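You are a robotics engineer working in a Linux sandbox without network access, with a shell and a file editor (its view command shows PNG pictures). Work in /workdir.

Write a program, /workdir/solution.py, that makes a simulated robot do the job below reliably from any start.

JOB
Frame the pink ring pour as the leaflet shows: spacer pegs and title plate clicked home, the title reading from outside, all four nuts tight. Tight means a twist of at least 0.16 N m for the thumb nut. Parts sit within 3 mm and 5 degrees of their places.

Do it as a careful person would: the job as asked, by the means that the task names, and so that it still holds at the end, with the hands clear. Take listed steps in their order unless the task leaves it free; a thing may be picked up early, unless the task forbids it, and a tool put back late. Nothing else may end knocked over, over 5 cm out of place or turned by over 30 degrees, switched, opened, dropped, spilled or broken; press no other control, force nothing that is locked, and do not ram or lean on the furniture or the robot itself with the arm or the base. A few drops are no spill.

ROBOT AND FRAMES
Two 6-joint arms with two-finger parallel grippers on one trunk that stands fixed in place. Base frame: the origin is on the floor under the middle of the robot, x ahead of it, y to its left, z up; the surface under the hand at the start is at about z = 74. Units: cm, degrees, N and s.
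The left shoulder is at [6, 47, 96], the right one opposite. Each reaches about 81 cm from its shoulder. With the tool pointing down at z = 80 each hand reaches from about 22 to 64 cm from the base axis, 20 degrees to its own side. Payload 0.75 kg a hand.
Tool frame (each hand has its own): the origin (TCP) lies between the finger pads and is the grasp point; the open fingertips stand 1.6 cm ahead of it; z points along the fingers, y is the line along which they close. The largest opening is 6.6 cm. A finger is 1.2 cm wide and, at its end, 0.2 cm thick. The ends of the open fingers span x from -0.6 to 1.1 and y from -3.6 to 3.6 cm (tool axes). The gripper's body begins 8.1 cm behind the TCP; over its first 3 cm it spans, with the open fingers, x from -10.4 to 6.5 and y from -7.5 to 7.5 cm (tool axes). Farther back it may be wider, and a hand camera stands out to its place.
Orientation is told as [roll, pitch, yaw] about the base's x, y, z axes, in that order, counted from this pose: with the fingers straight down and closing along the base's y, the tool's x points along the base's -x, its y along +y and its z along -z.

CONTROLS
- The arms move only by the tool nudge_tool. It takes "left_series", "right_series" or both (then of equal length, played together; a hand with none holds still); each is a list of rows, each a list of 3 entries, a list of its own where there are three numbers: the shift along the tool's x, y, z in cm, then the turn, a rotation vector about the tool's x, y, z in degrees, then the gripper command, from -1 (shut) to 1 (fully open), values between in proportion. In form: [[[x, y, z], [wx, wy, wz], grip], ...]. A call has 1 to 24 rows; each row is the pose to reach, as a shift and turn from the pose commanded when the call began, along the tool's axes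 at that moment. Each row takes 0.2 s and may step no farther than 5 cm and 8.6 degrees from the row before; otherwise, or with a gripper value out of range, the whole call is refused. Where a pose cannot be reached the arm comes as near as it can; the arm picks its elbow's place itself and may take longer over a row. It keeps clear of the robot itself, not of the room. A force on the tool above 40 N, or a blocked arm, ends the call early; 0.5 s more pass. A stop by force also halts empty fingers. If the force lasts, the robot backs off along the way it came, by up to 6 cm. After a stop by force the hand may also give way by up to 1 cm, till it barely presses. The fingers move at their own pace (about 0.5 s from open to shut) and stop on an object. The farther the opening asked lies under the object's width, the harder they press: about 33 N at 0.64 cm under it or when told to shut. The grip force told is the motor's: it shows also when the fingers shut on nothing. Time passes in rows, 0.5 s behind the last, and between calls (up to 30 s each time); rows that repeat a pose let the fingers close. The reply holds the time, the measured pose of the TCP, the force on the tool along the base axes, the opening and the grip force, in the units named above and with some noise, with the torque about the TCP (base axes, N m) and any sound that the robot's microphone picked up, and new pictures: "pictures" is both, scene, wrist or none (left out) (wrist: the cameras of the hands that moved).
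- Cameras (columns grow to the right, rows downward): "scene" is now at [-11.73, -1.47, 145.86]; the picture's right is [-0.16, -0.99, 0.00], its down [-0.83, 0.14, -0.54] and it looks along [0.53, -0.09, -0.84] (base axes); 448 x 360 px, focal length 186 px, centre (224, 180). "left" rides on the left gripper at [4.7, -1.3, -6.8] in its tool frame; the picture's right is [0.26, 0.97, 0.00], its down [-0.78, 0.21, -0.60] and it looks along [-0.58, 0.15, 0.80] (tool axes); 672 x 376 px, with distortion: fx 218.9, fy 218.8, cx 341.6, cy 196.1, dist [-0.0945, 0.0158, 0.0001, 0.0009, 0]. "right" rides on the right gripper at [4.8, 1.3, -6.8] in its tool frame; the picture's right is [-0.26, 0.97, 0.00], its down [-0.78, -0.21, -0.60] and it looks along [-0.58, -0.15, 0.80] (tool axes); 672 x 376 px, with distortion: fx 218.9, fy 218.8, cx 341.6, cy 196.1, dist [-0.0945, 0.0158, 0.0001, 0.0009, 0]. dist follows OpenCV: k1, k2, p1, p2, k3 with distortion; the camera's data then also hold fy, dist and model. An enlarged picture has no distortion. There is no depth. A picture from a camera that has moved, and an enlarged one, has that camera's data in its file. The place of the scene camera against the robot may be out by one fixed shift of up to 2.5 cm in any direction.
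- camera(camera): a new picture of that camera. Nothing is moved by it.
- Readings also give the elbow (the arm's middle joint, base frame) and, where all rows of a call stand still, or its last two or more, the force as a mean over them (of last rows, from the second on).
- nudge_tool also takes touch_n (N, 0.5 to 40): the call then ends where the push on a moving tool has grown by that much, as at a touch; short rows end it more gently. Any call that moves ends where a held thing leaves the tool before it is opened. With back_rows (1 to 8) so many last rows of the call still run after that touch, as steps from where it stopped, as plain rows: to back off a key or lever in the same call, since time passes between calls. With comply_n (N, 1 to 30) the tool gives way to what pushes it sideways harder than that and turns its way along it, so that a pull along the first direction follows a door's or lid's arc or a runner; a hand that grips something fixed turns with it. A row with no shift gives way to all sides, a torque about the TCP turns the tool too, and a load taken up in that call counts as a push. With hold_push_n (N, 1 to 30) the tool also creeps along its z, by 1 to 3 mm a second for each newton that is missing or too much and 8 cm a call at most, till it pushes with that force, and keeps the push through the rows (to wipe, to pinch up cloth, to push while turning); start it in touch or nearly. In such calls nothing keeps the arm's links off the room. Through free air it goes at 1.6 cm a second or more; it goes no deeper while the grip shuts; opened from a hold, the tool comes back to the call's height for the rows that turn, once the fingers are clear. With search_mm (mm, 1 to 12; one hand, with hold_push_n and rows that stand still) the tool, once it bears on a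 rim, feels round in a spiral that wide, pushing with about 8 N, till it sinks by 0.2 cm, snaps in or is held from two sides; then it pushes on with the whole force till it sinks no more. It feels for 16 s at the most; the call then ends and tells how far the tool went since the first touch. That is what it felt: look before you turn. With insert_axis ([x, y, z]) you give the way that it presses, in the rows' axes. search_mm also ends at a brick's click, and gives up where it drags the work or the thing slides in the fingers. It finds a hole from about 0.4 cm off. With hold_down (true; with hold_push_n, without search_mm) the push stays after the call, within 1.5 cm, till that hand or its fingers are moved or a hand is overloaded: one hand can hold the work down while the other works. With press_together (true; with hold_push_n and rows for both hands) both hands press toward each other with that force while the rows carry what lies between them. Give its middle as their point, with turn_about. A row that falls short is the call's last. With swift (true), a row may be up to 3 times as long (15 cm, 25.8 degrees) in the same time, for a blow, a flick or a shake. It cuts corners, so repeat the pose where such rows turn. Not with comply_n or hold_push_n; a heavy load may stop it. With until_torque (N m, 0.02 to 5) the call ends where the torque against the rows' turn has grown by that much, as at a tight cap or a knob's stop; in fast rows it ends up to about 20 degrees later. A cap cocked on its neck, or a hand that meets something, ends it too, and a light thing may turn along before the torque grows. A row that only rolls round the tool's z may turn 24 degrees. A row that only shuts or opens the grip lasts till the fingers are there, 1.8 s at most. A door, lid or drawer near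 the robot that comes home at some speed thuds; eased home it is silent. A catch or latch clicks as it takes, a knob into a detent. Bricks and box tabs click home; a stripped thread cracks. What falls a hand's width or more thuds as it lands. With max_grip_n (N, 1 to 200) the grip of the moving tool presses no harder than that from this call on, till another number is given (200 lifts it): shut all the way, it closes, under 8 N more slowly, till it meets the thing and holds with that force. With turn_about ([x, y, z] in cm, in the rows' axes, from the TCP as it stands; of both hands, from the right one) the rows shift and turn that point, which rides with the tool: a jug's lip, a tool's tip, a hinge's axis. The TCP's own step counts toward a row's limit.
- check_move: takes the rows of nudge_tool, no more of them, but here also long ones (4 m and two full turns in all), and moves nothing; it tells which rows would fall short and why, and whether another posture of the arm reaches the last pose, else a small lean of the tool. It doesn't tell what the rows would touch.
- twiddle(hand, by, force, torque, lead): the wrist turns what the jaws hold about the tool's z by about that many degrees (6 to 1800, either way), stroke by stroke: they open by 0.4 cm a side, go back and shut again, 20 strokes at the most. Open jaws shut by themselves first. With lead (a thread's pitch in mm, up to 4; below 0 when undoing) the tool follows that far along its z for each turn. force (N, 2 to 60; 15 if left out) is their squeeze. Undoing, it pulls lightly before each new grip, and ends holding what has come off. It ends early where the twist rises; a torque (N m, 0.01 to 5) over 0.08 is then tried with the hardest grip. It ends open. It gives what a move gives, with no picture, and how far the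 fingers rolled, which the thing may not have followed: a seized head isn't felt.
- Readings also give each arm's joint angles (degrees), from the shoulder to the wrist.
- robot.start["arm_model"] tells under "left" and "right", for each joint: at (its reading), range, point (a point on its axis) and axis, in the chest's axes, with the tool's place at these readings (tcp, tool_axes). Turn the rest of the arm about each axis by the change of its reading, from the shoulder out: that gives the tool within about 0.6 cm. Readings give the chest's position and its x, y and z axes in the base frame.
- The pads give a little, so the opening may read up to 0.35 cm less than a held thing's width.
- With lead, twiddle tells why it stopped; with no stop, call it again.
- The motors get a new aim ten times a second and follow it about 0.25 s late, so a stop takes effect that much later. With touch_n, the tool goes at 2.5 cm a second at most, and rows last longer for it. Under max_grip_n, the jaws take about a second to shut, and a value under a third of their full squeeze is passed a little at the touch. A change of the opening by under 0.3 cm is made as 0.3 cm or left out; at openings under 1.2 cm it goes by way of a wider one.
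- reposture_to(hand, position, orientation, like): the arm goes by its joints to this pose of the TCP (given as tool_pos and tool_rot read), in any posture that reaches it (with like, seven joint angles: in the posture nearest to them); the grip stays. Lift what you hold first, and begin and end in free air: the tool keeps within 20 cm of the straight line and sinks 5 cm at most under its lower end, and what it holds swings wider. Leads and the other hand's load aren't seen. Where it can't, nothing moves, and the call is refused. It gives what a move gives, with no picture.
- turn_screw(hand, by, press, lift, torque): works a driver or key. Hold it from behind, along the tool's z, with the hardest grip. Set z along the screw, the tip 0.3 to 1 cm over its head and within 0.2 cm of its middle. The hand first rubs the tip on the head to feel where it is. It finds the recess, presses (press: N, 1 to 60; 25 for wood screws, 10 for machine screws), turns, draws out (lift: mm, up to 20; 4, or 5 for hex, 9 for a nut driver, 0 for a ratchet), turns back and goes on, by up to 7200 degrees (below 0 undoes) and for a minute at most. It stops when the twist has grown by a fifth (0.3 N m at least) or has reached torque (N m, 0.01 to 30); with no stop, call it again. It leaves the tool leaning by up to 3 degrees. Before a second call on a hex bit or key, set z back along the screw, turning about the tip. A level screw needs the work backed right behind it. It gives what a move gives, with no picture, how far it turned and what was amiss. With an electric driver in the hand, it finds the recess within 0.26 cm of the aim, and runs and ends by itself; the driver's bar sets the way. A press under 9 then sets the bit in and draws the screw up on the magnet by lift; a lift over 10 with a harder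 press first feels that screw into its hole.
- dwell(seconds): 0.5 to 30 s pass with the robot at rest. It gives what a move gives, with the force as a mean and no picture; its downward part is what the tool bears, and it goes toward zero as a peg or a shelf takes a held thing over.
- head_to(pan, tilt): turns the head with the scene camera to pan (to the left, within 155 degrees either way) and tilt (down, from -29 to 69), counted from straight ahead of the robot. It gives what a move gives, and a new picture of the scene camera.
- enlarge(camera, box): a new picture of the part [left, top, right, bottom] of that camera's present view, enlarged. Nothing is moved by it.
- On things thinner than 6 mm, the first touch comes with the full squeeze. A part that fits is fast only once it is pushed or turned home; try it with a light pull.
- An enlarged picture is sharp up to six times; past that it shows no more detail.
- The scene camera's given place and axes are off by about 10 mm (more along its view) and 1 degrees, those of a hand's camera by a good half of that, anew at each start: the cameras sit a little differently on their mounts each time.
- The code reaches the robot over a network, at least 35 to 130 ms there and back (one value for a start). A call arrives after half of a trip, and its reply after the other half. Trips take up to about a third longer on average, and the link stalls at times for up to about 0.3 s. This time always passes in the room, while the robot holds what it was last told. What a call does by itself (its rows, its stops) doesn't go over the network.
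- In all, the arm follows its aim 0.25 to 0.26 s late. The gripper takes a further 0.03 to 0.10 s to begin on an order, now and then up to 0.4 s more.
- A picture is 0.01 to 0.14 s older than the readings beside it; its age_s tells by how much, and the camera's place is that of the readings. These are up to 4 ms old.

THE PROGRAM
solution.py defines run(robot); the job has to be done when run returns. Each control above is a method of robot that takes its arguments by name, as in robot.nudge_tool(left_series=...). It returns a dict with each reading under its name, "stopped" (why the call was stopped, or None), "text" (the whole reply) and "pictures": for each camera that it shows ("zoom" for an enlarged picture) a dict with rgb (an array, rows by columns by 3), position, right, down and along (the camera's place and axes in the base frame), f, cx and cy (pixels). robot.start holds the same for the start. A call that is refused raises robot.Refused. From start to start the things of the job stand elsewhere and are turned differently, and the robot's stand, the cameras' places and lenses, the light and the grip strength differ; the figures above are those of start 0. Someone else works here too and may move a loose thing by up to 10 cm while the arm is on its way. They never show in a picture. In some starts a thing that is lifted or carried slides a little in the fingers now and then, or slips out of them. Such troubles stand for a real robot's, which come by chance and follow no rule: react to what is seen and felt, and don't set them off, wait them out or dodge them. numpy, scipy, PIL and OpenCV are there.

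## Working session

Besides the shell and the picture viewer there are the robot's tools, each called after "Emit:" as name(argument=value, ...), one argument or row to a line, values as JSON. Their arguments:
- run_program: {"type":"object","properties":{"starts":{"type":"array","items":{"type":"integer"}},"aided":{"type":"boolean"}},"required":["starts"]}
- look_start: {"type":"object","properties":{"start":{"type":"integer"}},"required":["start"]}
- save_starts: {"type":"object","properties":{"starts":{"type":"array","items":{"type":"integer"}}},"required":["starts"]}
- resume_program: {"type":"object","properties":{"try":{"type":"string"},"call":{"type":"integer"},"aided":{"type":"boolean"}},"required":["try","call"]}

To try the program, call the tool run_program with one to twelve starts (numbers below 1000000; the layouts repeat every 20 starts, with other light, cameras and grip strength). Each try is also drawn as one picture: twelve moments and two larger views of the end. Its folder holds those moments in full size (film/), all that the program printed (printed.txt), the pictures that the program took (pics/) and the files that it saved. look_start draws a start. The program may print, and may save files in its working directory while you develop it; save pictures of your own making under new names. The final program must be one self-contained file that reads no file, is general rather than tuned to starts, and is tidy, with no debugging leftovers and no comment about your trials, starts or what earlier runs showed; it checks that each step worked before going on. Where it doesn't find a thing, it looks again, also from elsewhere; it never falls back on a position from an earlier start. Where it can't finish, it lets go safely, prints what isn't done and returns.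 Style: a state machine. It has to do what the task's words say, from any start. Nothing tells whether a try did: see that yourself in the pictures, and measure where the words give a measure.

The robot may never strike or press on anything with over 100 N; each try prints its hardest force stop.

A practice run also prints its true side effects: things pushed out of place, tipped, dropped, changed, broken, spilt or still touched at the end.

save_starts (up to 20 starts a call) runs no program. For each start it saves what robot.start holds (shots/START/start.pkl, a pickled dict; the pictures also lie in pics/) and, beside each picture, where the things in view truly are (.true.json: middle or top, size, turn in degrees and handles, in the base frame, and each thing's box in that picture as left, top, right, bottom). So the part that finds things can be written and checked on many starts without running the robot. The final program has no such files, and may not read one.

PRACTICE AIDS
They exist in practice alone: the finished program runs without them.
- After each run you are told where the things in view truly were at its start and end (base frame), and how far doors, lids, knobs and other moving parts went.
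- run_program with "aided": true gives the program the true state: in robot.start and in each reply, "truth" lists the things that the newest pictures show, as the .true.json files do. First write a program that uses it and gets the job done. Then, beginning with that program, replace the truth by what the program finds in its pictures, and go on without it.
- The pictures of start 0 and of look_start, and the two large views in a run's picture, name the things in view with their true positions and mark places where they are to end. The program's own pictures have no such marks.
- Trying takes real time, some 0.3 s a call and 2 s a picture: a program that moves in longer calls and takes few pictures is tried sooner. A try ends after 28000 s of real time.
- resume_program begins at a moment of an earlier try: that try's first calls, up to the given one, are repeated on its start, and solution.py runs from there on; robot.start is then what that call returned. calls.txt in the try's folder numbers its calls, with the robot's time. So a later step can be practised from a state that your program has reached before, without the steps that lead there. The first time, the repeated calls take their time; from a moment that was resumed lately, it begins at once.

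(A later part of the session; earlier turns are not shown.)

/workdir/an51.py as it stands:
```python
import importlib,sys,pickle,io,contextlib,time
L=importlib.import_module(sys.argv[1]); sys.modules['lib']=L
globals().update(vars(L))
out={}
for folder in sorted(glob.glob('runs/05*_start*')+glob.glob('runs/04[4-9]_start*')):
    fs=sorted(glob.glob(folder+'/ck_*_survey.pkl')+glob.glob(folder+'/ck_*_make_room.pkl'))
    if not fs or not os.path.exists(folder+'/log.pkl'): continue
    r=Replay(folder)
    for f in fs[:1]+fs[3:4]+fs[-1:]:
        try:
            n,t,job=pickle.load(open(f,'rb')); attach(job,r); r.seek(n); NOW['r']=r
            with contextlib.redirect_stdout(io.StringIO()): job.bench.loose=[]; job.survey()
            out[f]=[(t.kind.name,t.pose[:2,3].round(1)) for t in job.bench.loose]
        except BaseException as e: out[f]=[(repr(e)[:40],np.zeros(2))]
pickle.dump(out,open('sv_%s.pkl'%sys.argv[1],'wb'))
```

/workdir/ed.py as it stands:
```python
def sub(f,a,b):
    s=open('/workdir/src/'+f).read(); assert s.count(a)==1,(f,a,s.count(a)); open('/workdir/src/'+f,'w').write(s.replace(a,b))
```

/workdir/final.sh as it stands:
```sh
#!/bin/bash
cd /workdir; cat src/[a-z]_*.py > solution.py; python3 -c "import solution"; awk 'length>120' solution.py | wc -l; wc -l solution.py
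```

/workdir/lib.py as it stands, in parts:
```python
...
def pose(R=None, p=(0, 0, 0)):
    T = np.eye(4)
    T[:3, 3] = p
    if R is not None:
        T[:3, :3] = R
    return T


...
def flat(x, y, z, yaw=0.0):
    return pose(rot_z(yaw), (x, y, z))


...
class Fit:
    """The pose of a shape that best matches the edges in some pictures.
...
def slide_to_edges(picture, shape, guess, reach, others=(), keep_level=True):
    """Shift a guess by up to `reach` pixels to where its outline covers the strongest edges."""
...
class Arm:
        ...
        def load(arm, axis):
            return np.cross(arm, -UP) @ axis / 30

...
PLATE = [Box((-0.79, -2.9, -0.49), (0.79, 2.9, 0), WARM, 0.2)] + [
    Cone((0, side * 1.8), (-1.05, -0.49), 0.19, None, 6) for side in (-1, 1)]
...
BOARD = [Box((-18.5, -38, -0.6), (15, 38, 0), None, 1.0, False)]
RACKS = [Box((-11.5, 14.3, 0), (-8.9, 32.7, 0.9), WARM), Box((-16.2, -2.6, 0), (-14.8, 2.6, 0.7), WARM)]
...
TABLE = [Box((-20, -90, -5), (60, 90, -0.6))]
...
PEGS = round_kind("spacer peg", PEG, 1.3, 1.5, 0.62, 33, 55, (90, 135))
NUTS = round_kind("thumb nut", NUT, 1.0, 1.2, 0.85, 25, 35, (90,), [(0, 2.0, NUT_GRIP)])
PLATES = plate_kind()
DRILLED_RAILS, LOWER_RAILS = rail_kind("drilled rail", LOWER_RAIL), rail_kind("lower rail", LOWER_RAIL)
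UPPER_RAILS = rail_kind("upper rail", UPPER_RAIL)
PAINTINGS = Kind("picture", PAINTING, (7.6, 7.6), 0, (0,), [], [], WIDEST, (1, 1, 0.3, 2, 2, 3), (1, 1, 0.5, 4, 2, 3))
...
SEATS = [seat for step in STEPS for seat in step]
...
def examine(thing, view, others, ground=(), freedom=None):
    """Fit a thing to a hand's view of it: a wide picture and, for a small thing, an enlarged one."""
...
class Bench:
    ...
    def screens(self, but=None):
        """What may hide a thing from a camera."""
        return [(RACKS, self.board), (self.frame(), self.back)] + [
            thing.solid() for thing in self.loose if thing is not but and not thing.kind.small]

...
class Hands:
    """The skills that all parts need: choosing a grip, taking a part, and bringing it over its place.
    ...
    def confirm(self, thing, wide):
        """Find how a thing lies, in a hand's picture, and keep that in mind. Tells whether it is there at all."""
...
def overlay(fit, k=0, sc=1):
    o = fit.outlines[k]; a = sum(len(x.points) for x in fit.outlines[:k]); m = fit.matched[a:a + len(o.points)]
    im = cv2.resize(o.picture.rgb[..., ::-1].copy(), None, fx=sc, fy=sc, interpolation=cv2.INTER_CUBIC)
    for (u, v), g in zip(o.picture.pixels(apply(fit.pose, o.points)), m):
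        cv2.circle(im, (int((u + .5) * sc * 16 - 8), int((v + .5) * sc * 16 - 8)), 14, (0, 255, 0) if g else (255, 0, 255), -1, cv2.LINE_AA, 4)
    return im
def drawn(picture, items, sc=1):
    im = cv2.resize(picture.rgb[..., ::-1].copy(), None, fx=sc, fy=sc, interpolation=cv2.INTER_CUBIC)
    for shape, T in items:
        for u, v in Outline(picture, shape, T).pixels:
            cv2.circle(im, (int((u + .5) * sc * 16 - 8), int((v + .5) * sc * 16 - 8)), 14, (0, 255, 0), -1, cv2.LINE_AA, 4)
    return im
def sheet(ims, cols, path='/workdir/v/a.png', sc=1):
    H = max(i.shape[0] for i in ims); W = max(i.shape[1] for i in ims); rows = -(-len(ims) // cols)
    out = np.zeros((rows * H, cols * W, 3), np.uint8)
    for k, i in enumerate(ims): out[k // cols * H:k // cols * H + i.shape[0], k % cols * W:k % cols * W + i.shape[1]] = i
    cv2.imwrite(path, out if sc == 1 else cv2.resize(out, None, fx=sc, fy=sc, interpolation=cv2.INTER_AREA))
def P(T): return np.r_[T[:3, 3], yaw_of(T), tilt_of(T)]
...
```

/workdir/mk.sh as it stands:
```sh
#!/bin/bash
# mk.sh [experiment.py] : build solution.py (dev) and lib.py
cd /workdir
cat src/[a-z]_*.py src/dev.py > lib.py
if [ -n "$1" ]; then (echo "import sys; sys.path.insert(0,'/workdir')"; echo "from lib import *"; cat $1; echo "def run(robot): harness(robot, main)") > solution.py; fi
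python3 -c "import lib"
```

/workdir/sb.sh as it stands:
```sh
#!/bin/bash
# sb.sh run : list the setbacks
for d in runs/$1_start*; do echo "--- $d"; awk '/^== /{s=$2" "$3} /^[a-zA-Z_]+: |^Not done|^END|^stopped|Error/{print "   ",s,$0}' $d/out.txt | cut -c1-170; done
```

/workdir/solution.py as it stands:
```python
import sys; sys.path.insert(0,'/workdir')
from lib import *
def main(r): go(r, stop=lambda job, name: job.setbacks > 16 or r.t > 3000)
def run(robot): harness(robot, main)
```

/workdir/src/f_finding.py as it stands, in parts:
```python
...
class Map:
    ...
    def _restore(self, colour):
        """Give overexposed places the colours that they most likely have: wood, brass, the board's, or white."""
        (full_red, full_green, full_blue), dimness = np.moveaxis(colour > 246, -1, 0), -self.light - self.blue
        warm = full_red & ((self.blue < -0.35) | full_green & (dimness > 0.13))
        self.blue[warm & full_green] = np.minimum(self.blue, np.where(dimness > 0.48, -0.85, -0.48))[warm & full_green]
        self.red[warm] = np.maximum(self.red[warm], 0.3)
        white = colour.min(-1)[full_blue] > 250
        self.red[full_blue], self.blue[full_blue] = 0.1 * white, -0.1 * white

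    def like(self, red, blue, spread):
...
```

```bash
cd /workdir && cat > an67.py <<'E'
import sys,pickle,io,contextlib,time
from lib import *
import lib; sys.modules['lib55']=lib
part=int(sys.argv[1])
for folder,n,q,data in pickle.load(open('plates.pkl','rb'))[part::2]:
    thing,view,b=pickle.loads(data); thing.kind=PLATES
    kinds={k.name:k for k in (PEGS,NUTS,PLATES,DRILLED_RAILS,LOWER_RAILS,UPPER_RAILS,PAINTINGS)}
    b.filled=[min(SEATS,key=lambda s:abs(s.pose-f.pose).sum()) for f in b.filled]
    for t in b.loose: t.kind=kinds[t.kind.name]
    h=Hands([None,None],b); h.view=lambda wide,g:view
    o=io.StringIO()
    with contextlib.redirect_stdout(o): ok=h.confirm(thing,view[0])
    print(folder[5:],n,q,ok,' || '.join(l[24:] for l in o.getvalue().strip('\n').split('\n')))
E
python3 an67.py 0 > v/p0.txt 2>&1 & python3 an67.py 1 > v/p1.txt 2>&1; wait; sort -k1,1 -k2,2n v/p0.txt v/p1.txt | cut -c1-260
```

```text
048_start54 268 0.05 True 1 q 0.88 [ 33.43   2.62  75.37 171.97  53.25] (was [ 33.08   2.57  75.65 166.08   0.  ]) 1.4s
048_start54 1061 0.04 True 1 q 0.04 [ 31.55   3.71  75.62 179.37  19.57] (was [ 33.37   2.65  75.4  171.66  53.72]) 2.7s || 1 q 1.00 [  33.5     4.36   75.37 -163.67   93.41] (was [33.49  3.98 75.65 10.5   0.  ]) 1.6s
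048_start54 1097 0.93 True 1 q 0.93 [34.04  4.47 75.21 36.84 89.8 ] (was [33.49  4.39 75.65 10.49  0.  ]) 1.7s
055_start69 292 0.24 True 1 q 0.24 [ 36.41   7.73  75.63 -86.24  23.04] (was [36.41  7.65 75.73 88.99  0.  ]) 2.8s || 1 q 0.81 [ 36.43   7.45  75.47 -85.58  39.92] (was [36.41  7.85 75.73 88.99  0.  ]) 1.4s
055_start69 1249 0.89 True 1 q 0.89 [ 43.07  13.23  74.38 -68.42 177.01] (was [ 42.2   12.9   75.73 110.39   0.  ]) 2.0s
055_start69 1252 0.86 True 1 q 0.86 [ 42.84  13.05  74.47 -67.98 177.31] (was [ 43.07  13.23  74.38 -68.42 177.01]) 2.5s
055_start69 1305 0.8 True 1 q 0.81 [ 43.38  28.52  74.36 -61.86 172.64] (was [ 42.39  27.9   75.73 121.5    0.  ]) 3.2s
055_start69 1339 0.89 True 1 q 0.89 [ 31.65  17.93  74.44  -1.19 178.03] (was [ 31.67  18.03  74.78  -0.72 180.  ]) 1.9s
055_start69 1394 0.94 True 1 q 0.94 [ 52.51  29.82  75.3  -47.07  39.74] (was [ 52.21  29.57  75.73 132.61   0.  ]) 0.2s
055_start69 1420 0.85 True 1 q 0.85 [32.08 10.14 75.25 -0.15 40.13] (was [31.57 10.53 75.73 -0.72  0.  ]) 1.5s
055_start69 1424 0.82 True 1 q 0.82 [32.26 10.26 75.46 -0.65 39.95] (was [32.08 10.14 75.25 -0.15 40.13]) 1.5s
055_start74 288 0.05 True 1 q 0.06 [ 33.88   2.75  74.7  166.54  52.  ] (was [ 33.03   2.73  75.68 165.9    0.  ]) 2.5s || 1 q 0.71 [ 33.46   2.58  75.41 171.88  52.84] (was [ 33.03   2.53  75.68 177.01   0.  ]) 1.4s
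055_start74 303 0.03 False 1 q 0.02 [33.16  0.69 74.94 45.68 64.21] (was [32.98 -0.67 75.68 10.34  0.  ]) 2.6s || 1 q 0.55 [ 33.46   2.39  75.09 173.27  52.23] (was [ 33.02   2.53  75.68 165.89   0.  ]) 1.4s
055_start74 318 0.97 True 1 q 0.97 [ 33.37   2.54  75.45 171.53  53.31] (was [ 33.03   2.73  75.68 165.89   0.  ]) 0.2s
055_start74 363 0.94 True 1 q 0.94 [ 32.86   2.98  75.59 178.17  65.04] (was [ 33.37   2.54  75.45 171.53  53.31]) 1.5s
055_start74 1021 0.91 True 1 q 0.91 [33.42  3.26 75.43 70.56 91.07] (was [ 33.25   3.53  75.68 177.01   0.  ]) 2.3s
055_start74 1063 0.89 False 1 q 0.06 [33.28  3.1  75.25 13.69 13.99] (was [33.43  3.14 75.68 10.32  0.  ]) 2.8s || 1 q 0.05 [33.13  3.38 75.83 13.72  9.21] (was [33.63  3.54 75.68 10.32  0.  ]) 2.8s
055_start74 1074 0.01 True 1 q 0.01 [34.72  1.21 75.56 64.51 55.46] (was [35.4   0.72 75.68 54.77  0.  ]) 2.8s || 1 q 0.92 [ 34.     3.45  75.24 -80.62  90.08] (was [33.84  3.34 75.68 10.32  0.  ]) 1.7s
055_start74 1085 0.02 False 1 q 0.01 [ 31.99   3.57  74.75 -12.15  12.53] (was [ 33.88   6.74  75.68 165.88   0.  ]) 2.9s || 1 q 0.08 [32.89  3.73 74.69 16.7  27.33] (was [33.64  3.54 75.68 10.32  0.  ]) 2.8s
055_start74 1096 0.9 False 1 q 0.05 [33.18  3.39 75.47 35.6  71.09] (was [33.64  3.34 75.68 10.32  0.  ]) 2.7s || 1 q 0.05 [33.19  3.38 75.46 36.34 71.52] (was [33.64  3.54 75.68 10.32  0.  ]) 2.8s
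055_start74 1107 0.9 False 1 q 0.04 [33.21  3.37 75.44 34.08 71.34] (was [33.64  3.34 75.68 10.32  0.  ]) 2.8s || 1 q 0.04 [33.08  3.47 76.17 13.79  7.69] (was [33.64  3.74 75.68 10.32  0.  ]) 3.0s
055_start74 1118 0.89 False 1 q 0.04 [33.12  3.43 75.8  13.69 17.27] (was [33.64  3.34 75.68 10.32  0.  ]) 2.9s || 1 q 0.06 [33.28  3.09 75.26 13.7  13.8 ] (was [33.64  3.54 75.68 10.32  0.  ]) 2.9s
055_start74 1129 0.89 False 1 q 0.05 [33.28  3.1  75.33 14.32 14.69] (was [33.64  3.34 75.68 10.32  0.  ]) 2.7s || 1 q 0.05 [33.28  3.1  75.34 13.98 13.24] (was [33.64  3.54 75.68 10.32  0.  ]) 2.9s
055_start74 1140 0.88 False 1 q 0.04 [33.21  3.06 75.92 13.75  7.55] (was [33.64  3.34 75.68 10.32  0.  ]) 2.8s || 1 q 0.03 [33.19  3.12 76.03 14.53  5.62] (was [33.64  3.54 75.68 10.32  0.  ]) 2.9s
055_start74 1151 0.88 False 1 q 0.05 [33.13  3.45 75.78 13.73 17.07] (was [33.64  3.34 75.68 10.32  0.  ]) 2.9s || 1 q 0.05 [33.13  3.45 75.79 13.72 17.23] (was [33.64  3.54 75.68 10.32  0.  ]) 2.8s
055_start74 1162 0.89 False 1 q 0.05 [33.18  3.34 75.55 13.67 18.  ] (was [33.64  3.34 75.68 10.32  0.  ]) 2.9s || 1 q 0.04 [33.04  3.3  76.68 14.12 13.42] (was [33.64  3.54 75.68 10.32  0.  ]) 2.8s
055_start74 1173 0.9 False 1 q 0.05 [33.28  3.1  75.33 13.75 13.11] (was [33.64  3.34 75.68 10.32  0.  ]) 2.9s || 1 q 0.04 [33.11  3.47 75.98 13.75  7.12] (was [33.64  3.54 75.68 10.32  0.  ]) 2.8s
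055_start85 1075 0.93 True 1 q 0.93 [42.35 24.64 76.44 84.58  0.99] (was [42.41 25.03 75.78 77.73  0.  ]) 0.2s
055_start95 265 0.01 True 1 q 0.01 [  37.51    7.44   76.3  -135.82   59.64] (was [35.68  7.3  75.77 33.51  0.  ]) 2.7s || 1 q 0.99 [ 36.99   7.58  76.1  -15.19  11.44] (was [ 37.08   7.3   75.77 166.84   0.  ]) 0.3s
055_start95 280 0.02 True 1 q 0.02 [  36.33    9.33   76.13 -154.8    56.11] (was [36.67 10.7  75.77 22.39  0.  ]) 2.6s || 1 q 0.92 [ 37.13   7.38  75.35 168.26 159.2 ] (was [37.47  8.31 75.77  0.17  0.  ]) 1.7s
055_start95 295 0.02 True 1 q 0.02 [  37.71    4.29   75.56 -121.28   63.65] (was [38.08  5.31 75.77 55.72  0.  ]) 2.5s || 1 q 0.94 [ 36.97   7.56  75.74 -12.45  17.78] (was [ 36.88   7.51  75.77 166.83   0.  ]) 0.2s
055_start95 428 0.91 True 1 q 0.91 [ 36.78   7.61  76.16 -13.1   12.68] (was [ 36.88   7.71  75.77 177.94   0.  ]) 0.2s
055_start95 1124 0.91 True 1 q 0.91 [ 34.71  16.3   75.78 178.68   2.85] (was [ 34.29  16.21  75.77 176.67   0.  ]) 0.2s
```

```bash
cd /workdir && cat > an68.py <<'E'
import sys,pickle,io,contextlib,time
from lib import *
import lib; sys.modules['lib55']=lib
C={n:pickle.loads(d) for f,n,q,d in pickle.load(open('plates.pkl','rb')) if 'start74' in f}
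t,view,b=C[1074]; t.kind=PLATES; t.pose=flat(33.84,3.34,75.68,10.32)
T=examine(t,view,b.screens(t),[(BOARD+TABLE,b.board)]).pose; print(T)
ims=[]
for n in (1063,1096):
    t,view,b=C[n]; t.kind=PLATES; o=b.screens(t)
    ims.append(drawn(view[-1],[(PLATE,T),(RACKS,b.board)]))
    G=T
    for k in range(3):
        f=Fit(view[-1:],PLATE,slide_to_edges(view[-1],PLATE,G,40,o,False),PLATES.lying,(12,8,5,3,3),o); G=f.pose
        print(n,f.quality,f.count,P(f.pose),f.pose[:3,1])
    ims.append(overlay(f))
sheet(ims,4,sc=.7)
E
python3 an68.py
```

```text
  examine title plate #-1 q 0.92 [ 34.     3.45  75.24 -80.63  90.06] (was [33.84  3.34 75.68 10.32  0.  ]) 1.9s
[[ 0.   -0.23  0.97 34.  ]
 [-0.02  0.97  0.23  3.45]
 [-1.   -0.02 -0.   75.24]
 [ 0.    0.    0.    1.  ]]
1063 0.8867924528301887 106 [ 34.2    3.16  74.38 -41.97  83.77] [-0.22  0.96 -0.16]
1063 0.8636363636363636 88 [ 34.23   3.1   74.19 -49.83  84.05] [-0.21  0.96 -0.2 ]
1063 0.8863636363636364 88 [ 34.23   3.09  74.17 -51.2   84.02] [-0.21  0.95 -0.22]
1096 0.8962264150943396 106 [ 34.2    3.15  74.34 -44.98  84.33] [-0.22  0.96 -0.16]
1096 0.8863636363636364 88 [ 34.23   3.09  74.14 -52.49  84.6 ] [-0.21  0.95 -0.21]
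1096 0.8850574712643678 87 [ 34.23   3.08  74.11 -54.34  84.67] [-0.21  0.95 -0.23]
```

View /workdir/v/a.png

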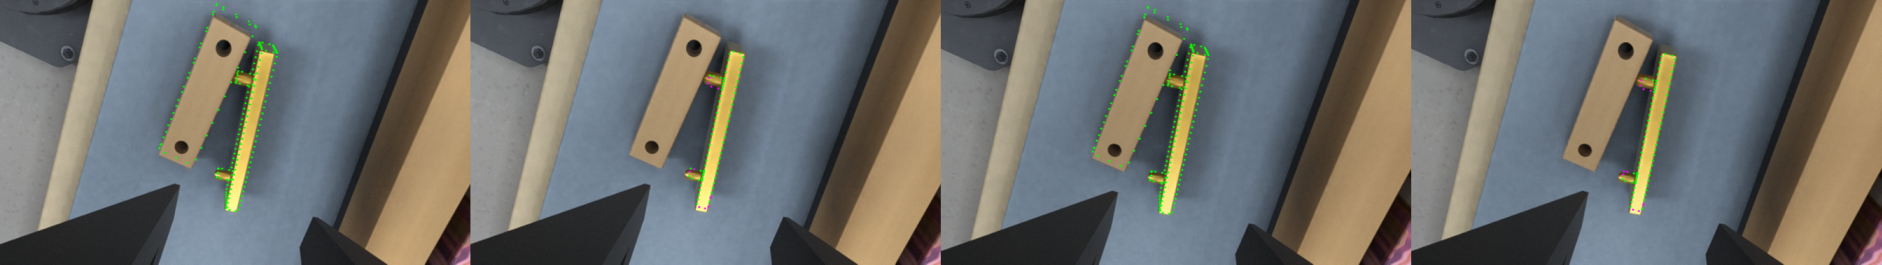

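```bash
cd /workdir && python3 - <<'E'
from ed import sub
sub('f_finding.py','''        white = colour.min(-1)[full_blue] > 250
        self.red[full_blue], self.blue[full_blue] = 0.1 * white, -0.1 * white
''','''        self.red[full_green & full_blue] = 0.1 * (colour[full_green & full_blue, 0] > 250)
        self.blue[full_blue] = -self.red[full_blue]
''')
E
./mk.sh x1.py; cat x1.py; sed -n 10,45p src/f_finding.py; python3 an64.py lib 205,235 14 v 2>&1 | cut -c1-600 & cat an52.py; cp sv_lib.pkl sv_lib55.pkl; time python3 an51.py lib; wait
```

```text
def main(r): go(r, stop=lambda job, name: job.setbacks > 16 or r.t > 3000)
    """

    STEP = 0.2

    def __init__(self, pictures, board, height, others):
        xs, ys = np.arange(-20.6, 17, self.STEP), np.arange(-52, 52, self.STEP)
        local = np.stack(np.meshgrid(xs, ys, [height], indexing="ij"), -1)[:, :, 0]
        self.points, self.yaw, self.before_leaflet = apply(board, local), yaw_of(board), local[..., 0] < 15
        colour, nearest = np.ones(local.shape, np.float32), np.full(local.shape[:2], np.inf)
        self.off_board = np.zeros(nearest.shape, bool)
        for picture in pictures:
            off_centre = abs(picture.pixels(self.points) / picture.rgb.shape[1::-1] - 0.5).max(-1)
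            better = picture.shows(self.points) & (off_centre < nearest)
            better[better] = picture.unblocked(self.points[better], others, 0.3)
            colour[better], nearest[better] = picture.colours(self.points)[better], off_centre[better]
            eye = apply(inverse(board), picture.camera[:3, 3])
            self.off_board[better] = BOARD[0].gap(eye + (local[better] - eye) * eye[2] / (eye[2] - height)) > 0.01
        self.seen, logs = nearest < np.inf, np.log(colour + 3)
        layers = np.stack([logs[..., 0] - logs[..., 1], logs[..., 2] - logs[..., 1], logs[..., 1]], -1)
        ground = layers[self.seen & (abs(local[..., 0] + 2) < 15) & (abs(local[..., 1]) < 37)]
        if len(ground) > 100:
            ground = ground[ground[:, 2] > np.percentile(ground[:, 2], 90) - 0.8]
            blueness = ground[:, 1] - ground[:, 0]
            layers -= np.median(ground[blueness >= np.percentile(blueness, 65)], 0)
        self.red, self.blue, self.light = np.moveaxis(layers, -1, 0)
        self._restore(colour)

    def _restore(self, colour):
        """Give overexposed places the colours that they most likely have: wood, brass, the board's, or white."""
        (full_red, full_green, full_blue), dimness = np.moveaxis(colour > 246, -1, 0), -self.light - self.blue
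        warm = full_red & ((self.blue < -0.35) | full_green & (dimness > 0.13))
        self.blue[warm & full_green] = np.minimum(self.blue, np.where(dimness > 0.48, -0.85, -0.48))[warm & full_green]
        self.red[warm] = np.maximum(self.red[warm], 0.3)
        self.red[full_green & full_blue] = 0.1 * (colour[full_green & full_blue, 0] > 250)
        self.blue[full_blue] = -self.red[full_blue]

import pickle,numpy as np
A,B=(pickle.load(open('/workdir/sv_%s.pkl'%k,'rb')) for k in ('lib53','lib'))
print(len(A))
for f in A:
    m=lambda a,L:any(a[0]==b[0] and np.hypot(*(a[1]-b[1]))<1 for b in L)
    lost=[a for a in A[f] if not m(a,B[f])]; new=[b for b in B[f] if not m(b,A[f])]
    if lost or new: print(f[5:],'lost',lost,'new',new)
95 235 spacer peg 1 []
85 235 spacer peg 1 []
81 205 thumb nut 1 []
81 235 thumb nut 2 []
77 [('picture', [48.6, 17.1]), ('upper rail', [48.4, -39.3]), ('upper rail', [48.5, -28.1]), ('lower rail', [48.5, -22.4]), ('drilled rail', [48.4, -33.7]), ('spacer peg', [37.7, 9.6]), ('spacer peg', [31.9, 21.9]), ('spacer peg', [30.2, 30.5]), ('spacer peg', [33.8, -32.6]), ('thumb nut', [56.0, -44.5]), ('thumb nut', [33.1, -0.8]), ('thumb nut', [32.3, -11.6]), ('title plate', [30.1, 9.7])]
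74 235 spacer peg 1 [[56.6, 40.0]]
74 235 thumb nut 2 []
73 235 spacer peg 1 []
69 235 spacer peg 1 []
68 235 spacer peg 1 [[56.4, 39.1]]
67 235 spacer peg 1 []
98 235 spacer peg 1 []
98 235 title plate 1 []
205 {'spacer peg': [0, 0], 'thumb nut': [1, 0], 'title plate': [0, 0], 'rail': [0, 0], 'picture': [0, 0]}
235 {'spacer peg': [8, 2], 'thumb nut': [4, 0], 'title plate': [1, 0], 'rail': [0, 0], 'picture': [0, 0]}
real	3m23.654s
user	4m7.113s
sys	0m4.258s
```

```bash
cd /workdir && sed -i "s/'lib53'/'lib55'/" an52.py && python3 an52.py | sed 's/array//g' | cut -c1-330; echo "def main(r): go(r, stop=lambda job, name: job.setbacks > 24 or r.t > 3400)" > x1.py; ./mk.sh x1.py; cp lib.py lib56.py
```

```text
76
048_start40/ck_0050_survey.pkl lost [('spacer peg', ([ 46.4, -41.3]))] new []
```

```bash
cd /workdir && python3 - <<'E'
import pickle
B=pickle.load(open('sv_lib.pkl','rb')); print(B['runs/048_start40/ck_0050_survey.pkl'])
E
./final.sh && cp solution.py clean_056.py && ./mk.sh x1.py && cat solution.py | head -20
```

```text
[('picture', array([49.9, 12. ])), ('upper rail', array([ 48.4, -44.4])), ('lower rail', array([ 48.6, -27.5])), ('upper rail', array([ 48.6, -33.2])), ('drilled rail', array([ 48.4, -50.1])), ('spacer peg', array([31.8, 27.5])), ('spacer peg', array([38.4, 23. ])), ('spacer peg', array([31.2,  5.3])), ('spacer peg', array([32.2,  0.7])), ('thumb nut', array([ 33. , -49.1])), ('thumb nut', array([ 28.3, -32.1])), ('thumb nut', array([ 29.4, -49.1])), ('thumb nut', array([ 28.6, -25.3])), ('title plate', array([ 30.6, -18.5]))]
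0
2441 solution.py
import sys; sys.path.insert(0,'/workdir')
from lib import *
def main(r): go(r, stop=lambda job, name: job.setbacks > 24 or r.t > 3400)
def run(robot): harness(robot, main)
```

Emit:
run_program(
  starts=[114,100,102,104,106,111,112,116,118,137],
  aided=false,
)

```text
start 114: the program ran to its end; ended at 1693 s after 1102 calls; force stops 0; side effects: none; picture: runs/056_start114/film.png
truly, at the start (base frame, cm): frame back middle [46.8, 4.0, 77.0], turned -90.0 degrees; pink ring pour middle [49.8, 27.5, 77.9], turned -90.0 degrees; drilled rail middle [48.8, -23.2, 76.0], turned 180.0 degrees; plain rail middle [48.8, -12.0, 76.0], turned 180.0 degrees; plain rail middle [48.8, -17.6, 76.0], turned -180.0 degrees; plain rail middle [48.8, -28.8, 76.0], turned -180.0 degrees; spacer peg middle [32.8, 36.3, 75.9], turned 121.0 degrees; spacer peg middle [46.1, 43.4, 75.2], turned -103.0 degrees; spacer peg middle [32.0, 16.9, 75.9], turned -123.0 degrees; spacer peg middle [29.4, 22.1, 75.9], turned 52.0 degrees; thumb nut middle [30.6, -13.1, 75.2], turned 7.0 degrees; thumb nut middle [29.0, -16.9, 75.2], turned -90.0 degrees; thumb nut middle [54.0, -35.3, 74.6], turned 24.0 degrees; thumb nut middle [36.1, -32.9, 75.2], turned -2.0 degrees; title plate middle [32.6, 2.8, 75.2], turned 82.0 degrees; framing work board middle [45.0, 4.0, 75.5], turned -90.0 degrees
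truly, at the end (base frame, cm): frame back middle [48.1, 4.9, 77.0], turned -94.0 degrees; pink ring pour middle [48.1, 4.9, 77.4], turned -95.0 degrees; drilled rail middle [38.2, 5.6, 77.1], turned -94.0 degrees; plain rail middle [57.8, 4.1, 77.1], turned -94.0 degrees; plain rail middle [48.7, 14.7, 77.1], turned -5.0 degrees; plain rail middle [47.4, -4.9, 77.1], turned -4.0 degrees; thumb nut middle [39.0, 15.4, 79.1], turned -71.0 degrees; thumb nut middle [37.6, -4.2, 79.1], turned -176.0 degrees; thumb nut middle [58.6, 14.0, 79.1], turned 138.0 degrees; thumb nut middle [57.1, -5.6, 79.1], turned 86.0 degrees; title plate middle [38.2, 5.6, 78.5], turned -94.0 degrees
END steps 89 setbacks 0 t 1693 filled 14

start 100: the program ran to its end; ended at 1614 s after 993 calls; force stops 0; side effects: none; picture: runs/056_start100/film.png
truly, at the start (base frame, cm): frame back middle [46.8, -11.0, 77.0], turned -90.0 degrees; pink ring pour middle [49.8, 12.5, 77.9], turned -90.0 degrees; drilled rail middle [48.8, -49.9, 75.9], turned 172.0 degrees; plain rail middle [48.7, -27.0, 76.0], turned 180.0 degrees; plain rail middle [48.7, -32.6, 76.0], turned 180.0 degrees; plain rail middle [48.7, -43.8, 76.0], turned 180.0 degrees; spacer peg middle [37.8, 23.2, 75.9], turned 96.0 degrees; spacer peg middle [31.6, 27.6, 75.3], turned -103.0 degrees; spacer peg middle [30.9, 5.4, 75.9], turned -122.0 degrees; spacer peg middle [31.8, 0.9, 75.9], turned -92.0 degrees; thumb nut middle [28.8, -32.0, 75.2], turned 134.0 degrees; thumb nut middle [28.9, -25.2, 75.2], turned 63.0 degrees; thumb nut middle [34.0, -49.7, 74.9], turned -66.0 degrees; thumb nut middle [30.2, -49.6, 75.0], turned -162.0 degrees; title plate middle [31.0, -18.4, 75.1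], turned 66.0 degrees; framing work board middle [45.0, -11.0, 75.5], turned -90.0 degrees
truly, at the end (base frame, cm): frame back middle [46.7, -10.7, 77.0], turned -90.0 degrees; pink ring pour middle [46.7, -10.7, 77.4], turned -89.0 degrees; drilled rail middle [36.8, -10.7, 77.1], turned -90.0 degrees; plain rail middle [56.6, -10.6, 77.1], turned -90.0 degrees; plain rail middle [46.7, -0.9, 77.1], turned 0.0 degrees; plain rail middle [46.7, -20.5, 77.1], turned 0.0 degrees; spacer peg middle [51.0, -15.0, 76.3], turned 113.0 degrees; spacer peg middle [50.9, -6.5, 76.4], turned -166.0 degrees; spacer peg middle [42.5, -6.5, 76.3], turned -123.0 degrees; spacer peg middle [42.5, -15.0, 76.3], turned -94.0 degrees; thumb nut middle [36.9, -1.0, 79.1], turned -97.0 degrees; thumb nut middle [56.5, -0.9, 79.1], turned -168.0 degrees; thumb nut middle [37.0, -20.6, 79.1], turned -112.0 degrees; title plate middle [36.8, -10.7, 78.5], turned -90.0 degrees
END steps 88 setbacks 0 t 1614 filled 14

start 102: the program ran to its end; ended at 1731 s after 1116 calls; force stops 0; side effects: none; picture: runs/056_start102/film.png
truly, at the start (base frame, cm): frame back middle [46.8, -6.0, 77.0], turned -90.0 degrees; pink ring pour middle [49.8, 17.5, 77.9], turned -90.0 degrees; drilled rail middle [48.8, -33.2, 76.0], turned -180.0 degrees; plain rail middle [48.8, -22.0, 76.0], turned -180.0 degrees; plain rail middle [48.8, -27.6, 76.0], turned -180.0 degrees; plain rail middle [48.8, -38.8, 76.0], turned -180.0 degrees; spacer peg middle [30.8, 6.7, 75.9], turned -129.0 degrees; spacer peg middle [42.0, 32.3, 75.3], turned 30.0 degrees; spacer peg middle [30.8, 16.7, 75.9], turned 145.0 degrees; spacer peg middle [34.4, 21.7, 75.8], turned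 -53.0 degrees; thumb nut middle [30.0, -20.0, 75.2], turned 71.0 degrees; thumb nut middle [31.7, -13.2, 75.2], turned -54.0 degrees; thumb nut middle [31.0, -45.3, 74.6], turned 6.0 degrees; title plate middle [30.5, -1.7, 75.1], turned -98.0 degrees; framing work board middle [45.0, -6.0, 75.5], turned -90.0 degrees
truly, at the end (base frame, cm): frame back middle [47.0, -6.4, 77.0], turned -91.0 degrees; pink ring pour middle [47.0, -6.3, 77.4], turned -90.0 degrees; drilled rail middle [37.2, -6.2, 77.1], turned -91.0 degrees; plain rail middle [56.9, -6.4, 77.1], turned -90.0 degrees; plain rail middle [47.1, 3.5, 77.1], turned -1.0 degrees; plain rail middle [47.0, -16.1, 77.1], turned -1.0 degrees; thumb nut middle [37.3, 3.5, 79.1], turned 24.0 degrees; thumb nut middle [56.9, 3.3, 79.1], turned -24.0 degrees; thumb nut middle [56.7, -16.3, 79.1], turned 113.0 degrees; thumb nut middle [37.1, -16.1, 79.1], turned -81.0 degrees; title plate middle [37.2, -6.2, 78.5], turned -90.0 degrees
END steps 100 setbacks 0 t 1731 filled 14

start 104: the program ran to its end; ended at 1710 s after 1075 calls; force stops 0; side effects: none; picture: runs/056_start104/film.png
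truly, at the start (base frame, cm): frame back middle [51.1, -10.6, 77.0], turned -90.0 degrees; pink ring pour middle [53.9, 12.9, 77.9], turned -90.0 degrees; drilled rail middle [53.3, -37.8, 76.0], turned -180.0 degrees; plain rail middle [53.2, -26.6, 76.0], turned -180.0 degrees; plain rail middle [53.2, -32.2, 76.0], turned -180.0 degrees; plain rail middle [53.3, -43.4, 76.0], turned -180.0 degrees; spacer peg middle [50.6, 25.4, 75.9], turned -123.0 degrees; spacer peg middle [42.0, 24.7, 75.9], turned -61.0 degrees; spacer peg middle [36.5, 9.0, 75.9], turned -152.0 degrees; spacer peg middle [35.5, 3.9, 75.9], turned 158.0 degrees; thumb nut middle [33.9, -42.5, 75.2], turned 43.0 degrees; thumb nut middle [35.7, -22.5, 75.2], turned -53.0 degrees; thumb nut middle [51.3, -47.8, 75.2], turned 89.0 degrees; thumb nut middle [46.0, -50.4, 74.6], turned 79.0 degrees; title plate middle [35.1, -8.5, 75.7], turned -31.0 degrees; framing work board middle [49.3, -10.6, 75.5], turned -90.0 degrees
truly, at the end (base frame, cm): frame back middle [50.9, -10.5, 77.0], turned -89.0 degrees; pink ring pour middle [50.9, -10.5, 77.4], turned -88.0 degrees; drilled rail middle [41.1, -10.6, 77.1], turned -89.0 degrees; plain rail middle [60.7, -10.3, 77.1], turned -89.0 degrees; plain rail middle [50.8, -0.7, 77.1], turned 1.0 degrees; plain rail middle [51.1, -20.3, 77.1], turned 1.0 degrees; thumb nut middle [41.3, -20.5, 79.1], turned -28.0 degrees; thumb nut middle [41.0, -0.9, 79.1], turned -127.0 degrees; thumb nut middle [60.6, -0.6, 79.1], turned -105.0 degrees; title plate middle [41.1, -10.6, 78.5], turned -89.0 degrees
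END steps 89 setbacks 0 t 1710 filled 14

start 106: the program ran to its end; ended at 1775 s after 1139 calls; force stops 0; side effects: none; picture: runs/056_start106/film.png
truly, at the start (base frame, cm): frame back middle [51.3, -8.1, 77.0], turned -90.0 degrees; pink ring pour middle [54.2, 15.4, 77.9], turned -90.0 degrees; drilled rail middle [46.1, -35.4, 76.0], turned -179.0 degrees; plain rail middle [48.3, -24.1, 76.0], turned 176.0 degrees; plain rail middle [53.2, -29.7, 76.0], turned 180.0 degrees; plain rail middle [53.2, -40.9, 76.0], turned 180.0 degrees; spacer peg middle [38.6, 20.1, 75.8], turned 8.0 degrees; spacer peg middle [34.3, 15.7, 75.9], turned -158.0 degrees; spacer peg middle [46.4, 27.7, 75.9], turned -68.0 degrees; spacer peg middle [41.2, 7.6, 76.4], turned 90.0 degrees; thumb nut middle [37.7, -13.8, 75.2], turned -165.0 degrees; thumb nut middle [50.3, -49.6, 74.6], turned -160.0 degrees; thumb nut middle [35.3, -19.0, 75.2], turned -155.0 degrees; thumb nut middle [45.6, -49.6, 74.6], turned -136.0 degrees; title plate middle [33.8, 0.0, 75.1], turned 97.0 degrees; framing work board middle [49.5, -8.1, 75.5], turned -90.0 degrees
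truly, at the end (base frame, cm): frame back middle [51.1, -7.1, 77.0], turned -88.0 degrees; pink ring pour middle [51.1, -7.1, 77.4], turned -87.0 degrees; drilled rail middle [41.2, -7.5, 77.1], turned -88.0 degrees; plain rail middle [60.9, -6.7, 77.1], turned -88.0 degrees; plain rail middle [50.7, 2.7, 77.1], turned 2.0 degrees; plain rail middle [51.4, -16.9, 77.1], turned 2.0 degrees; thumb nut middle [61.2, -16.6, 79.1], turned -38.0 degrees; thumb nut middle [60.5, 3.0, 79.1], turned 37.0 degrees; thumb nut middle [41.6, -17.2, 79.1], turned 135.0 degrees; thumb nut middle [40.9, 2.3, 79.1], turned -126.0 degrees; title plate middle [41.2, -7.5, 78.5], turned -88.0 degrees
END steps 97 setbacks 1 t 1775 filled 14

start 111: the program ran to its end; ended at 1859 s after 1157 calls; force stops 0; side effects: none; picture: runs/056_start111/film.png
truly, at the start (base frame, cm): frame back middle [46.8, 4.0, 77.0], turned -90.0 degrees; pink ring pour middle [49.8, 27.5, 77.9], turned -90.0 degrees; drilled rail middle [48.7, -23.2, 76.0], turned 180.0 degrees; plain rail middle [48.7, -12.0, 76.0], turned 180.0 degrees; plain rail middle [48.7, -17.6, 76.0], turned -180.0 degrees; plain rail middle [48.7, -28.8, 76.0], turned -180.0 degrees; spacer peg middle [38.0, 17.4, 75.9], turned -4.0 degrees; spacer peg middle [31.8, 29.8, 75.9], turned -76.0 degrees; spacer peg middle [30.1, 38.7, 75.9], turned -39.0 degrees; spacer peg middle [28.9, 0.2, 75.9], turned -83.0 degrees; thumb nut middle [29.6, -12.0, 75.2], turned 66.0 degrees; thumb nut middle [29.6, -21.9, 75.2], turned 17.0 degrees; thumb nut middle [33.8, -20.5, 75.2], turned -129.0 degrees; thumb nut middle [29.9, -31.0, 75.2], turned -167.0 degrees; title plate middle [31.7, 12.0, 75.1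], turned 52.0 degrees; framing work board middle [45.0, 4.0, 75.5], turned -90.0 degrees
truly, at the end (base frame, cm): frame back middle [47.2, 4.5, 77.0], turned -89.0 degrees; pink ring pour middle [47.2, 4.5, 77.4], turned -90.0 degrees; drilled rail middle [37.3, 4.5, 77.1], turned -89.0 degrees; plain rail middle [57.1, 4.6, 77.1], turned -89.0 degrees; plain rail middle [47.0, 14.3, 77.1], turned 0.0 degrees; plain rail middle [47.4, -5.3, 77.1], turned 1.0 degrees; thumb nut middle [37.3, 14.2, 79.1], turned 25.0 degrees; thumb nut middle [37.5, -5.4, 79.1], turned -89.0 degrees; thumb nut middle [56.9, 14.5, 79.1], turned 41.0 degrees; thumb nut middle [57.1, -5.1, 79.1], turned -92.0 degrees; title plate middle [37.3, 4.5, 78.5], turned -89.0 degrees
END steps 94 setbacks 1 t 1859 filled 14

start 112: the program ran to its end; ended at 2102 s after 1285 calls; force stops 0; side effects: none; picture: runs/056_start112/film.png
truly, at the start (base frame, cm): frame back middle [46.0, 3.0, 77.0], turned -91.0 degrees; pink ring pour middle [49.3, 26.4, 77.9], turned -91.0 degrees; drilled rail middle [47.7, -24.2, 76.0], turned 179.0 degrees; plain rail middle [47.8, -13.0, 76.0], turned 179.0 degrees; plain rail middle [47.7, -18.6, 76.0], turned 179.0 degrees; plain rail middle [47.6, -29.8, 76.0], turned 179.0 degrees; spacer peg middle [38.3, 38.2, 75.9], turned 156.0 degrees; spacer peg middle [32.1, 36.1, 75.9], turned 124.0 degrees; spacer peg middle [30.2, 18.7, 75.9], turned -155.0 degrees; spacer peg middle [29.8, 26.0, 75.9], turned 171.0 degrees; thumb nut middle [28.2, -18.6, 75.2], turned 13.0 degrees; thumb nut middle [33.3, -35.3, 75.0], turned 138.0 degrees; thumb nut middle [28.2, -26.6, 75.2], turned -135.0 degrees; thumb nut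 middle [32.0, -17.9, 75.2], turned 179.0 degrees; title plate middle [27.8, 3.7, 75.1], turned 91.0 degrees; framing work board middle [44.2, 3.0, 75.5], turned -91.0 degrees
truly, at the end (base frame, cm): frame back middle [46.1, 3.3, 77.0], turned -87.0 degrees; pink ring pour middle [46.1, 3.3, 77.4], turned -88.0 degrees; drilled rail middle [36.2, 2.9, 77.1], turned -87.0 degrees; plain rail middle [55.9, 3.8, 77.1], turned -87.0 degrees; plain rail middle [45.6, 13.1, 77.1], turned 3.0 degrees; plain rail middle [46.7, -6.4, 77.1], turned 3.0 degrees; thumb nut middle [35.8, 12.6, 79.1], turned 162.0 degrees; thumb nut middle [36.8, -7.0, 79.1], turned -76.0 degrees; thumb nut middle [56.4, -6.0, 79.1], turned -173.0 degrees; thumb nut middle [55.3, 13.6, 79.1], turned 24.0 degrees; title plate middle [36.2, 2.9, 78.5], turned -87.0 degrees
END steps 127 setbacks 1 t 2102 filled 14

start 116: the program ran to its end; ended at 1550 s after 960 calls; force stops 0; side effects: none; picture: runs/056_start116/film.png
truly, at the start (base frame, cm): frame back middle [46.8, -6.0, 77.0], turned -90.0 degrees; pink ring pour middle [49.8, 17.5, 77.9], turned -90.0 degrees; drilled rail middle [48.8, -33.2, 76.0], turned -180.0 degrees; plain rail middle [48.8, -22.0, 76.0], turned -180.0 degrees; plain rail middle [48.8, -27.6, 76.0], turned -180.0 degrees; plain rail middle [48.8, -38.8, 76.0], turned -180.0 degrees; spacer peg middle [29.8, 24.4, 75.9], turned 159.0 degrees; spacer peg middle [32.9, 19.6, 75.9], turned -130.0 degrees; spacer peg middle [48.5, 29.7, 75.9], turned 84.0 degrees; spacer peg middle [40.0, 31.4, 75.9], turned -90.0 degrees; thumb nut middle [30.9, -21.8, 75.2], turned 9.0 degrees; thumb nut middle [37.9, -45.3, 74.6], turned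 -53.0 degrees; thumb nut middle [31.7, -1.6, 75.2], turned 54.0 degrees; thumb nut middle [35.1, -23.8, 75.2], turned -56.0 degrees; title plate middle [31.9, 11.0, 75.1], turned -88.0 degrees; framing work board middle [45.0, -6.0, 75.5], turned -90.0 degrees
truly, at the end (base frame, cm): frame back middle [46.7, -6.1, 77.0], turned -90.0 degrees; pink ring pour middle [46.7, -6.1, 77.4], turned -89.0 degrees; drilled rail middle [36.9, -6.1, 77.1], turned -90.0 degrees; plain rail middle [56.6, -6.0, 77.1], turned -90.0 degrees; plain rail middle [46.7, 3.8, 77.1], turned 0.0 degrees; plain rail middle [46.7, -15.9, 77.1], turned 0.0 degrees; thumb nut middle [37.0, 3.7, 79.1], turned -130.0 degrees; thumb nut middle [36.9, -15.9, 79.1], turned 87.0 degrees; thumb nut middle [56.6, 3.7, 79.1], turned 105.0 degrees; title plate middle [36.9, -6.1, 78.5], turned -90.0 degrees
END steps 87 setbacks 1 t 1550 filled 14

start 118: the program ran to its end; ended at 1691 s after 1102 calls; force stops 0; side effects: none; picture: runs/056_start118/film.png
truly, at the start (base frame, cm): frame back middle [51.8, 9.0, 77.0], turned -90.0 degrees; pink ring pour middle [54.8, 32.5, 77.9], turned -90.0 degrees; drilled rail middle [53.8, -18.2, 76.0], turned -180.0 degrees; plain rail middle [53.8, -7.0, 76.0], turned -180.0 degrees; plain rail middle [53.8, -12.6, 76.0], turned -180.0 degrees; plain rail middle [53.8, -23.8, 76.0], turned -180.0 degrees; spacer peg middle [38.7, 42.3, 75.9], turned -145.0 degrees; spacer peg middle [37.4, 30.9, 75.9], turned -13.0 degrees; spacer peg middle [38.7, 48.1, 75.2], turned -156.0 degrees; spacer peg middle [45.5, 43.1, 75.9], turned -81.0 degrees; thumb nut middle [38.5, -8.8, 75.2], turned -169.0 degrees; thumb nut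 middle [37.2, 3.2, 75.2], turned -4.0 degrees; thumb nut middle [49.7, -30.4, 74.6], turned 45.0 degrees; thumb nut middle [41.9, -27.7, 75.2], turned 46.0 degrees; title plate middle [35.1, 11.4, 75.1], turned -118.0 degrees; framing work board middle [50.0, 9.0, 75.5], turned -90.0 degrees
truly, at the end (base frame, cm): frame back middle [51.6, 12.5, 77.0], turned -75.0 degrees; pink ring pour middle [51.6, 12.5, 77.5], turned -75.0 degrees; drilled rail middle [42.1, 10.0, 77.1], turned -75.0 degrees; plain rail middle [61.1, 15.1, 77.1], turned -75.0 degrees; plain rail middle [49.1, 22.1, 77.1], turned 15.0 degrees; plain rail middle [54.2, 3.1, 77.1], turned 15.0 degrees; thumb nut middle [44.7, 0.5, 79.1], turned -170.0 degrees; thumb nut middle [58.5, 24.6, 79.1], turned -177.0 degrees; thumb nut middle [39.6, 19.4, 79.1], turned -40.0 degrees; title plate middle [42.1, 10.0, 78.5], turned -75.0 degrees
END steps 100 setbacks 1 t 1691 filled 14

start 137: the program ran to its end; ended at 1630 s after 1021 calls; force stops 0; side effects: none; picture: runs/056_start137/film.png
truly, at the start (base frame, cm): frame back middle [46.8, -6.0, 77.0], turned -90.0 degrees; pink ring pour middle [49.7, 17.5, 77.9], turned -90.0 degrees; drilled rail middle [48.8, -33.2, 76.0], turned -180.0 degrees; plain rail middle [48.8, -22.0, 76.0], turned -180.0 degrees; plain rail middle [48.8, -27.6, 76.0], turned -180.0 degrees; plain rail middle [48.8, -38.8, 76.0], turned -180.0 degrees; spacer peg middle [31.1, 22.0, 75.9], turned -54.0 degrees; spacer peg middle [29.9, 30.8, 75.9], turned 124.0 degrees; spacer peg middle [38.0, 31.4, 75.9], turned -82.0 degrees; spacer peg middle [36.7, 9.7, 76.4], turned 90.0 degrees; thumb nut middle [28.7, -23.3, 75.2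], turned -73.0 degrees; thumb nut middle [32.5, -11.5, 75.2], turned -73.0 degrees; thumb nut middle [33.1, -0.6, 75.2], turned -130.0 degrees; title plate middle [30.2, 10.1, 75.1], turned -134.0 degrees; framing work board middle [45.0, -6.0, 75.5], turned -90.0 degrees; leaflet middle [74.1, -6.7, 87.3], turned -92.0 degrees
truly, at the end (base frame, cm): frame back middle [46.5, -6.1, 77.0], turned -89.0 degrees; pink ring pour middle [46.5, -6.1, 77.4], turned -88.0 degrees; drilled rail middle [36.6, -6.2, 77.1], turned -89.0 degrees; plain rail middle [56.3, -6.0, 77.1], turned -89.0 degrees; plain rail middle [46.3, 3.7, 77.1], turned 0.0 degrees; plain rail middle [46.6, -15.9, 77.1], turned 0.0 degrees; thumb nut middle [36.5, 3.5, 79.1], turned -104.0 degrees; thumb nut middle [56.1, 3.8, 79.1], turned 97.0 degrees; thumb nut middle [56.4, -15.8, 79.1], turned 40.0 degrees; thumb nut middle [36.8, -16.1, 79.1], turned -112.0 degrees; title plate middle [36.6, -6.2, 78.5], turned -89.0 degrees
END steps 85 setbacks 0 t 1630 filled 14
```

```bash
cd /workdir; ./sb.sh 056 | cut -c1-200; for d in runs/056_start*; do echo $d $(grep -c "The picture is framed" $d/out.txt $d/printed.txt | tr '\n' ' '); grep -h "twiddle" $d/out.txt | tail -4 | cut -c1-260; done | head -60
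```

```text
--- runs/056_start100
    #989 1607s END steps 88 setbacks 0 t 1614 filled 14
--- runs/056_start102
    #1112 1723s END steps 100 setbacks 0 t 1731 filled 14
--- runs/056_start104
    #1071 1702s END steps 89 setbacks 0 t 1710 filled 14
--- runs/056_start106
    #868 1329s fasten: the right arm was stopped: stopped in row 11 (right hand): the held thing left the tool; the commanded pose is now the measured one
    #1135 1767s END steps 97 setbacks 1 t 1775 filled 14
--- runs/056_start111
    #113 180s insert: the spacer peg does not go in
    #1153 1851s END steps 94 setbacks 1 t 1859 filled 14
--- runs/056_start112
    #940 1532s insert: the left arm was stopped: stopped in row 5 (left hand): the held thing left the tool; the commanded pose is now the measured one
    #1281 2094s END steps 127 setbacks 1 t 2102 filled 14
--- runs/056_start114
    #1098 1684s END steps 89 setbacks 0 t 1693 filled 14
--- runs/056_start116
    #550 850s take: the thumb nut is not where it was seen
    #956 1542s END steps 87 setbacks 1 t 1550 filled 14
--- runs/056_start118
    #894 1365s insert: the right arm was stopped: stopped in row 6 (right hand): the held thing left the tool; the commanded pose is now the measured one
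    #1100 1686s END steps 100 setbacks 1 t 1691 filled 14
--- runs/056_start137
    #1017 1623s END steps 85 setbacks 0 t 1630 filled 14
runs/056_start100 runs/056_start100/out.txt:1 runs/056_start100/printed.txt:0
runs/056_start102 runs/056_start102/out.txt:1 runs/056_start102/printed.txt:0
runs/056_start104 runs/056_start104/out.txt:1 runs/056_start104/printed.txt:0
runs/056_start106 runs/056_start106/out.txt:1 runs/056_start106/printed.txt:0
runs/056_start111 runs/056_start111/out.txt:1 runs/056_start111/printed.txt:0
runs/056_start112 runs/056_start112/out.txt:1 runs/056_start112/printed.txt:0
runs/056_start114 runs/056_start114/out.txt:1 runs/056_start114/printed.txt:0
runs/056_start116 runs/056_start116/out.txt:1 runs/056_start116/printed.txt:0
runs/056_start118 runs/056_start118/out.txt:1 runs/056_start118/printed.txt:0
runs/056_start137 runs/056_start137/out.txt:1 runs/056_start137/printed.txt:0
```

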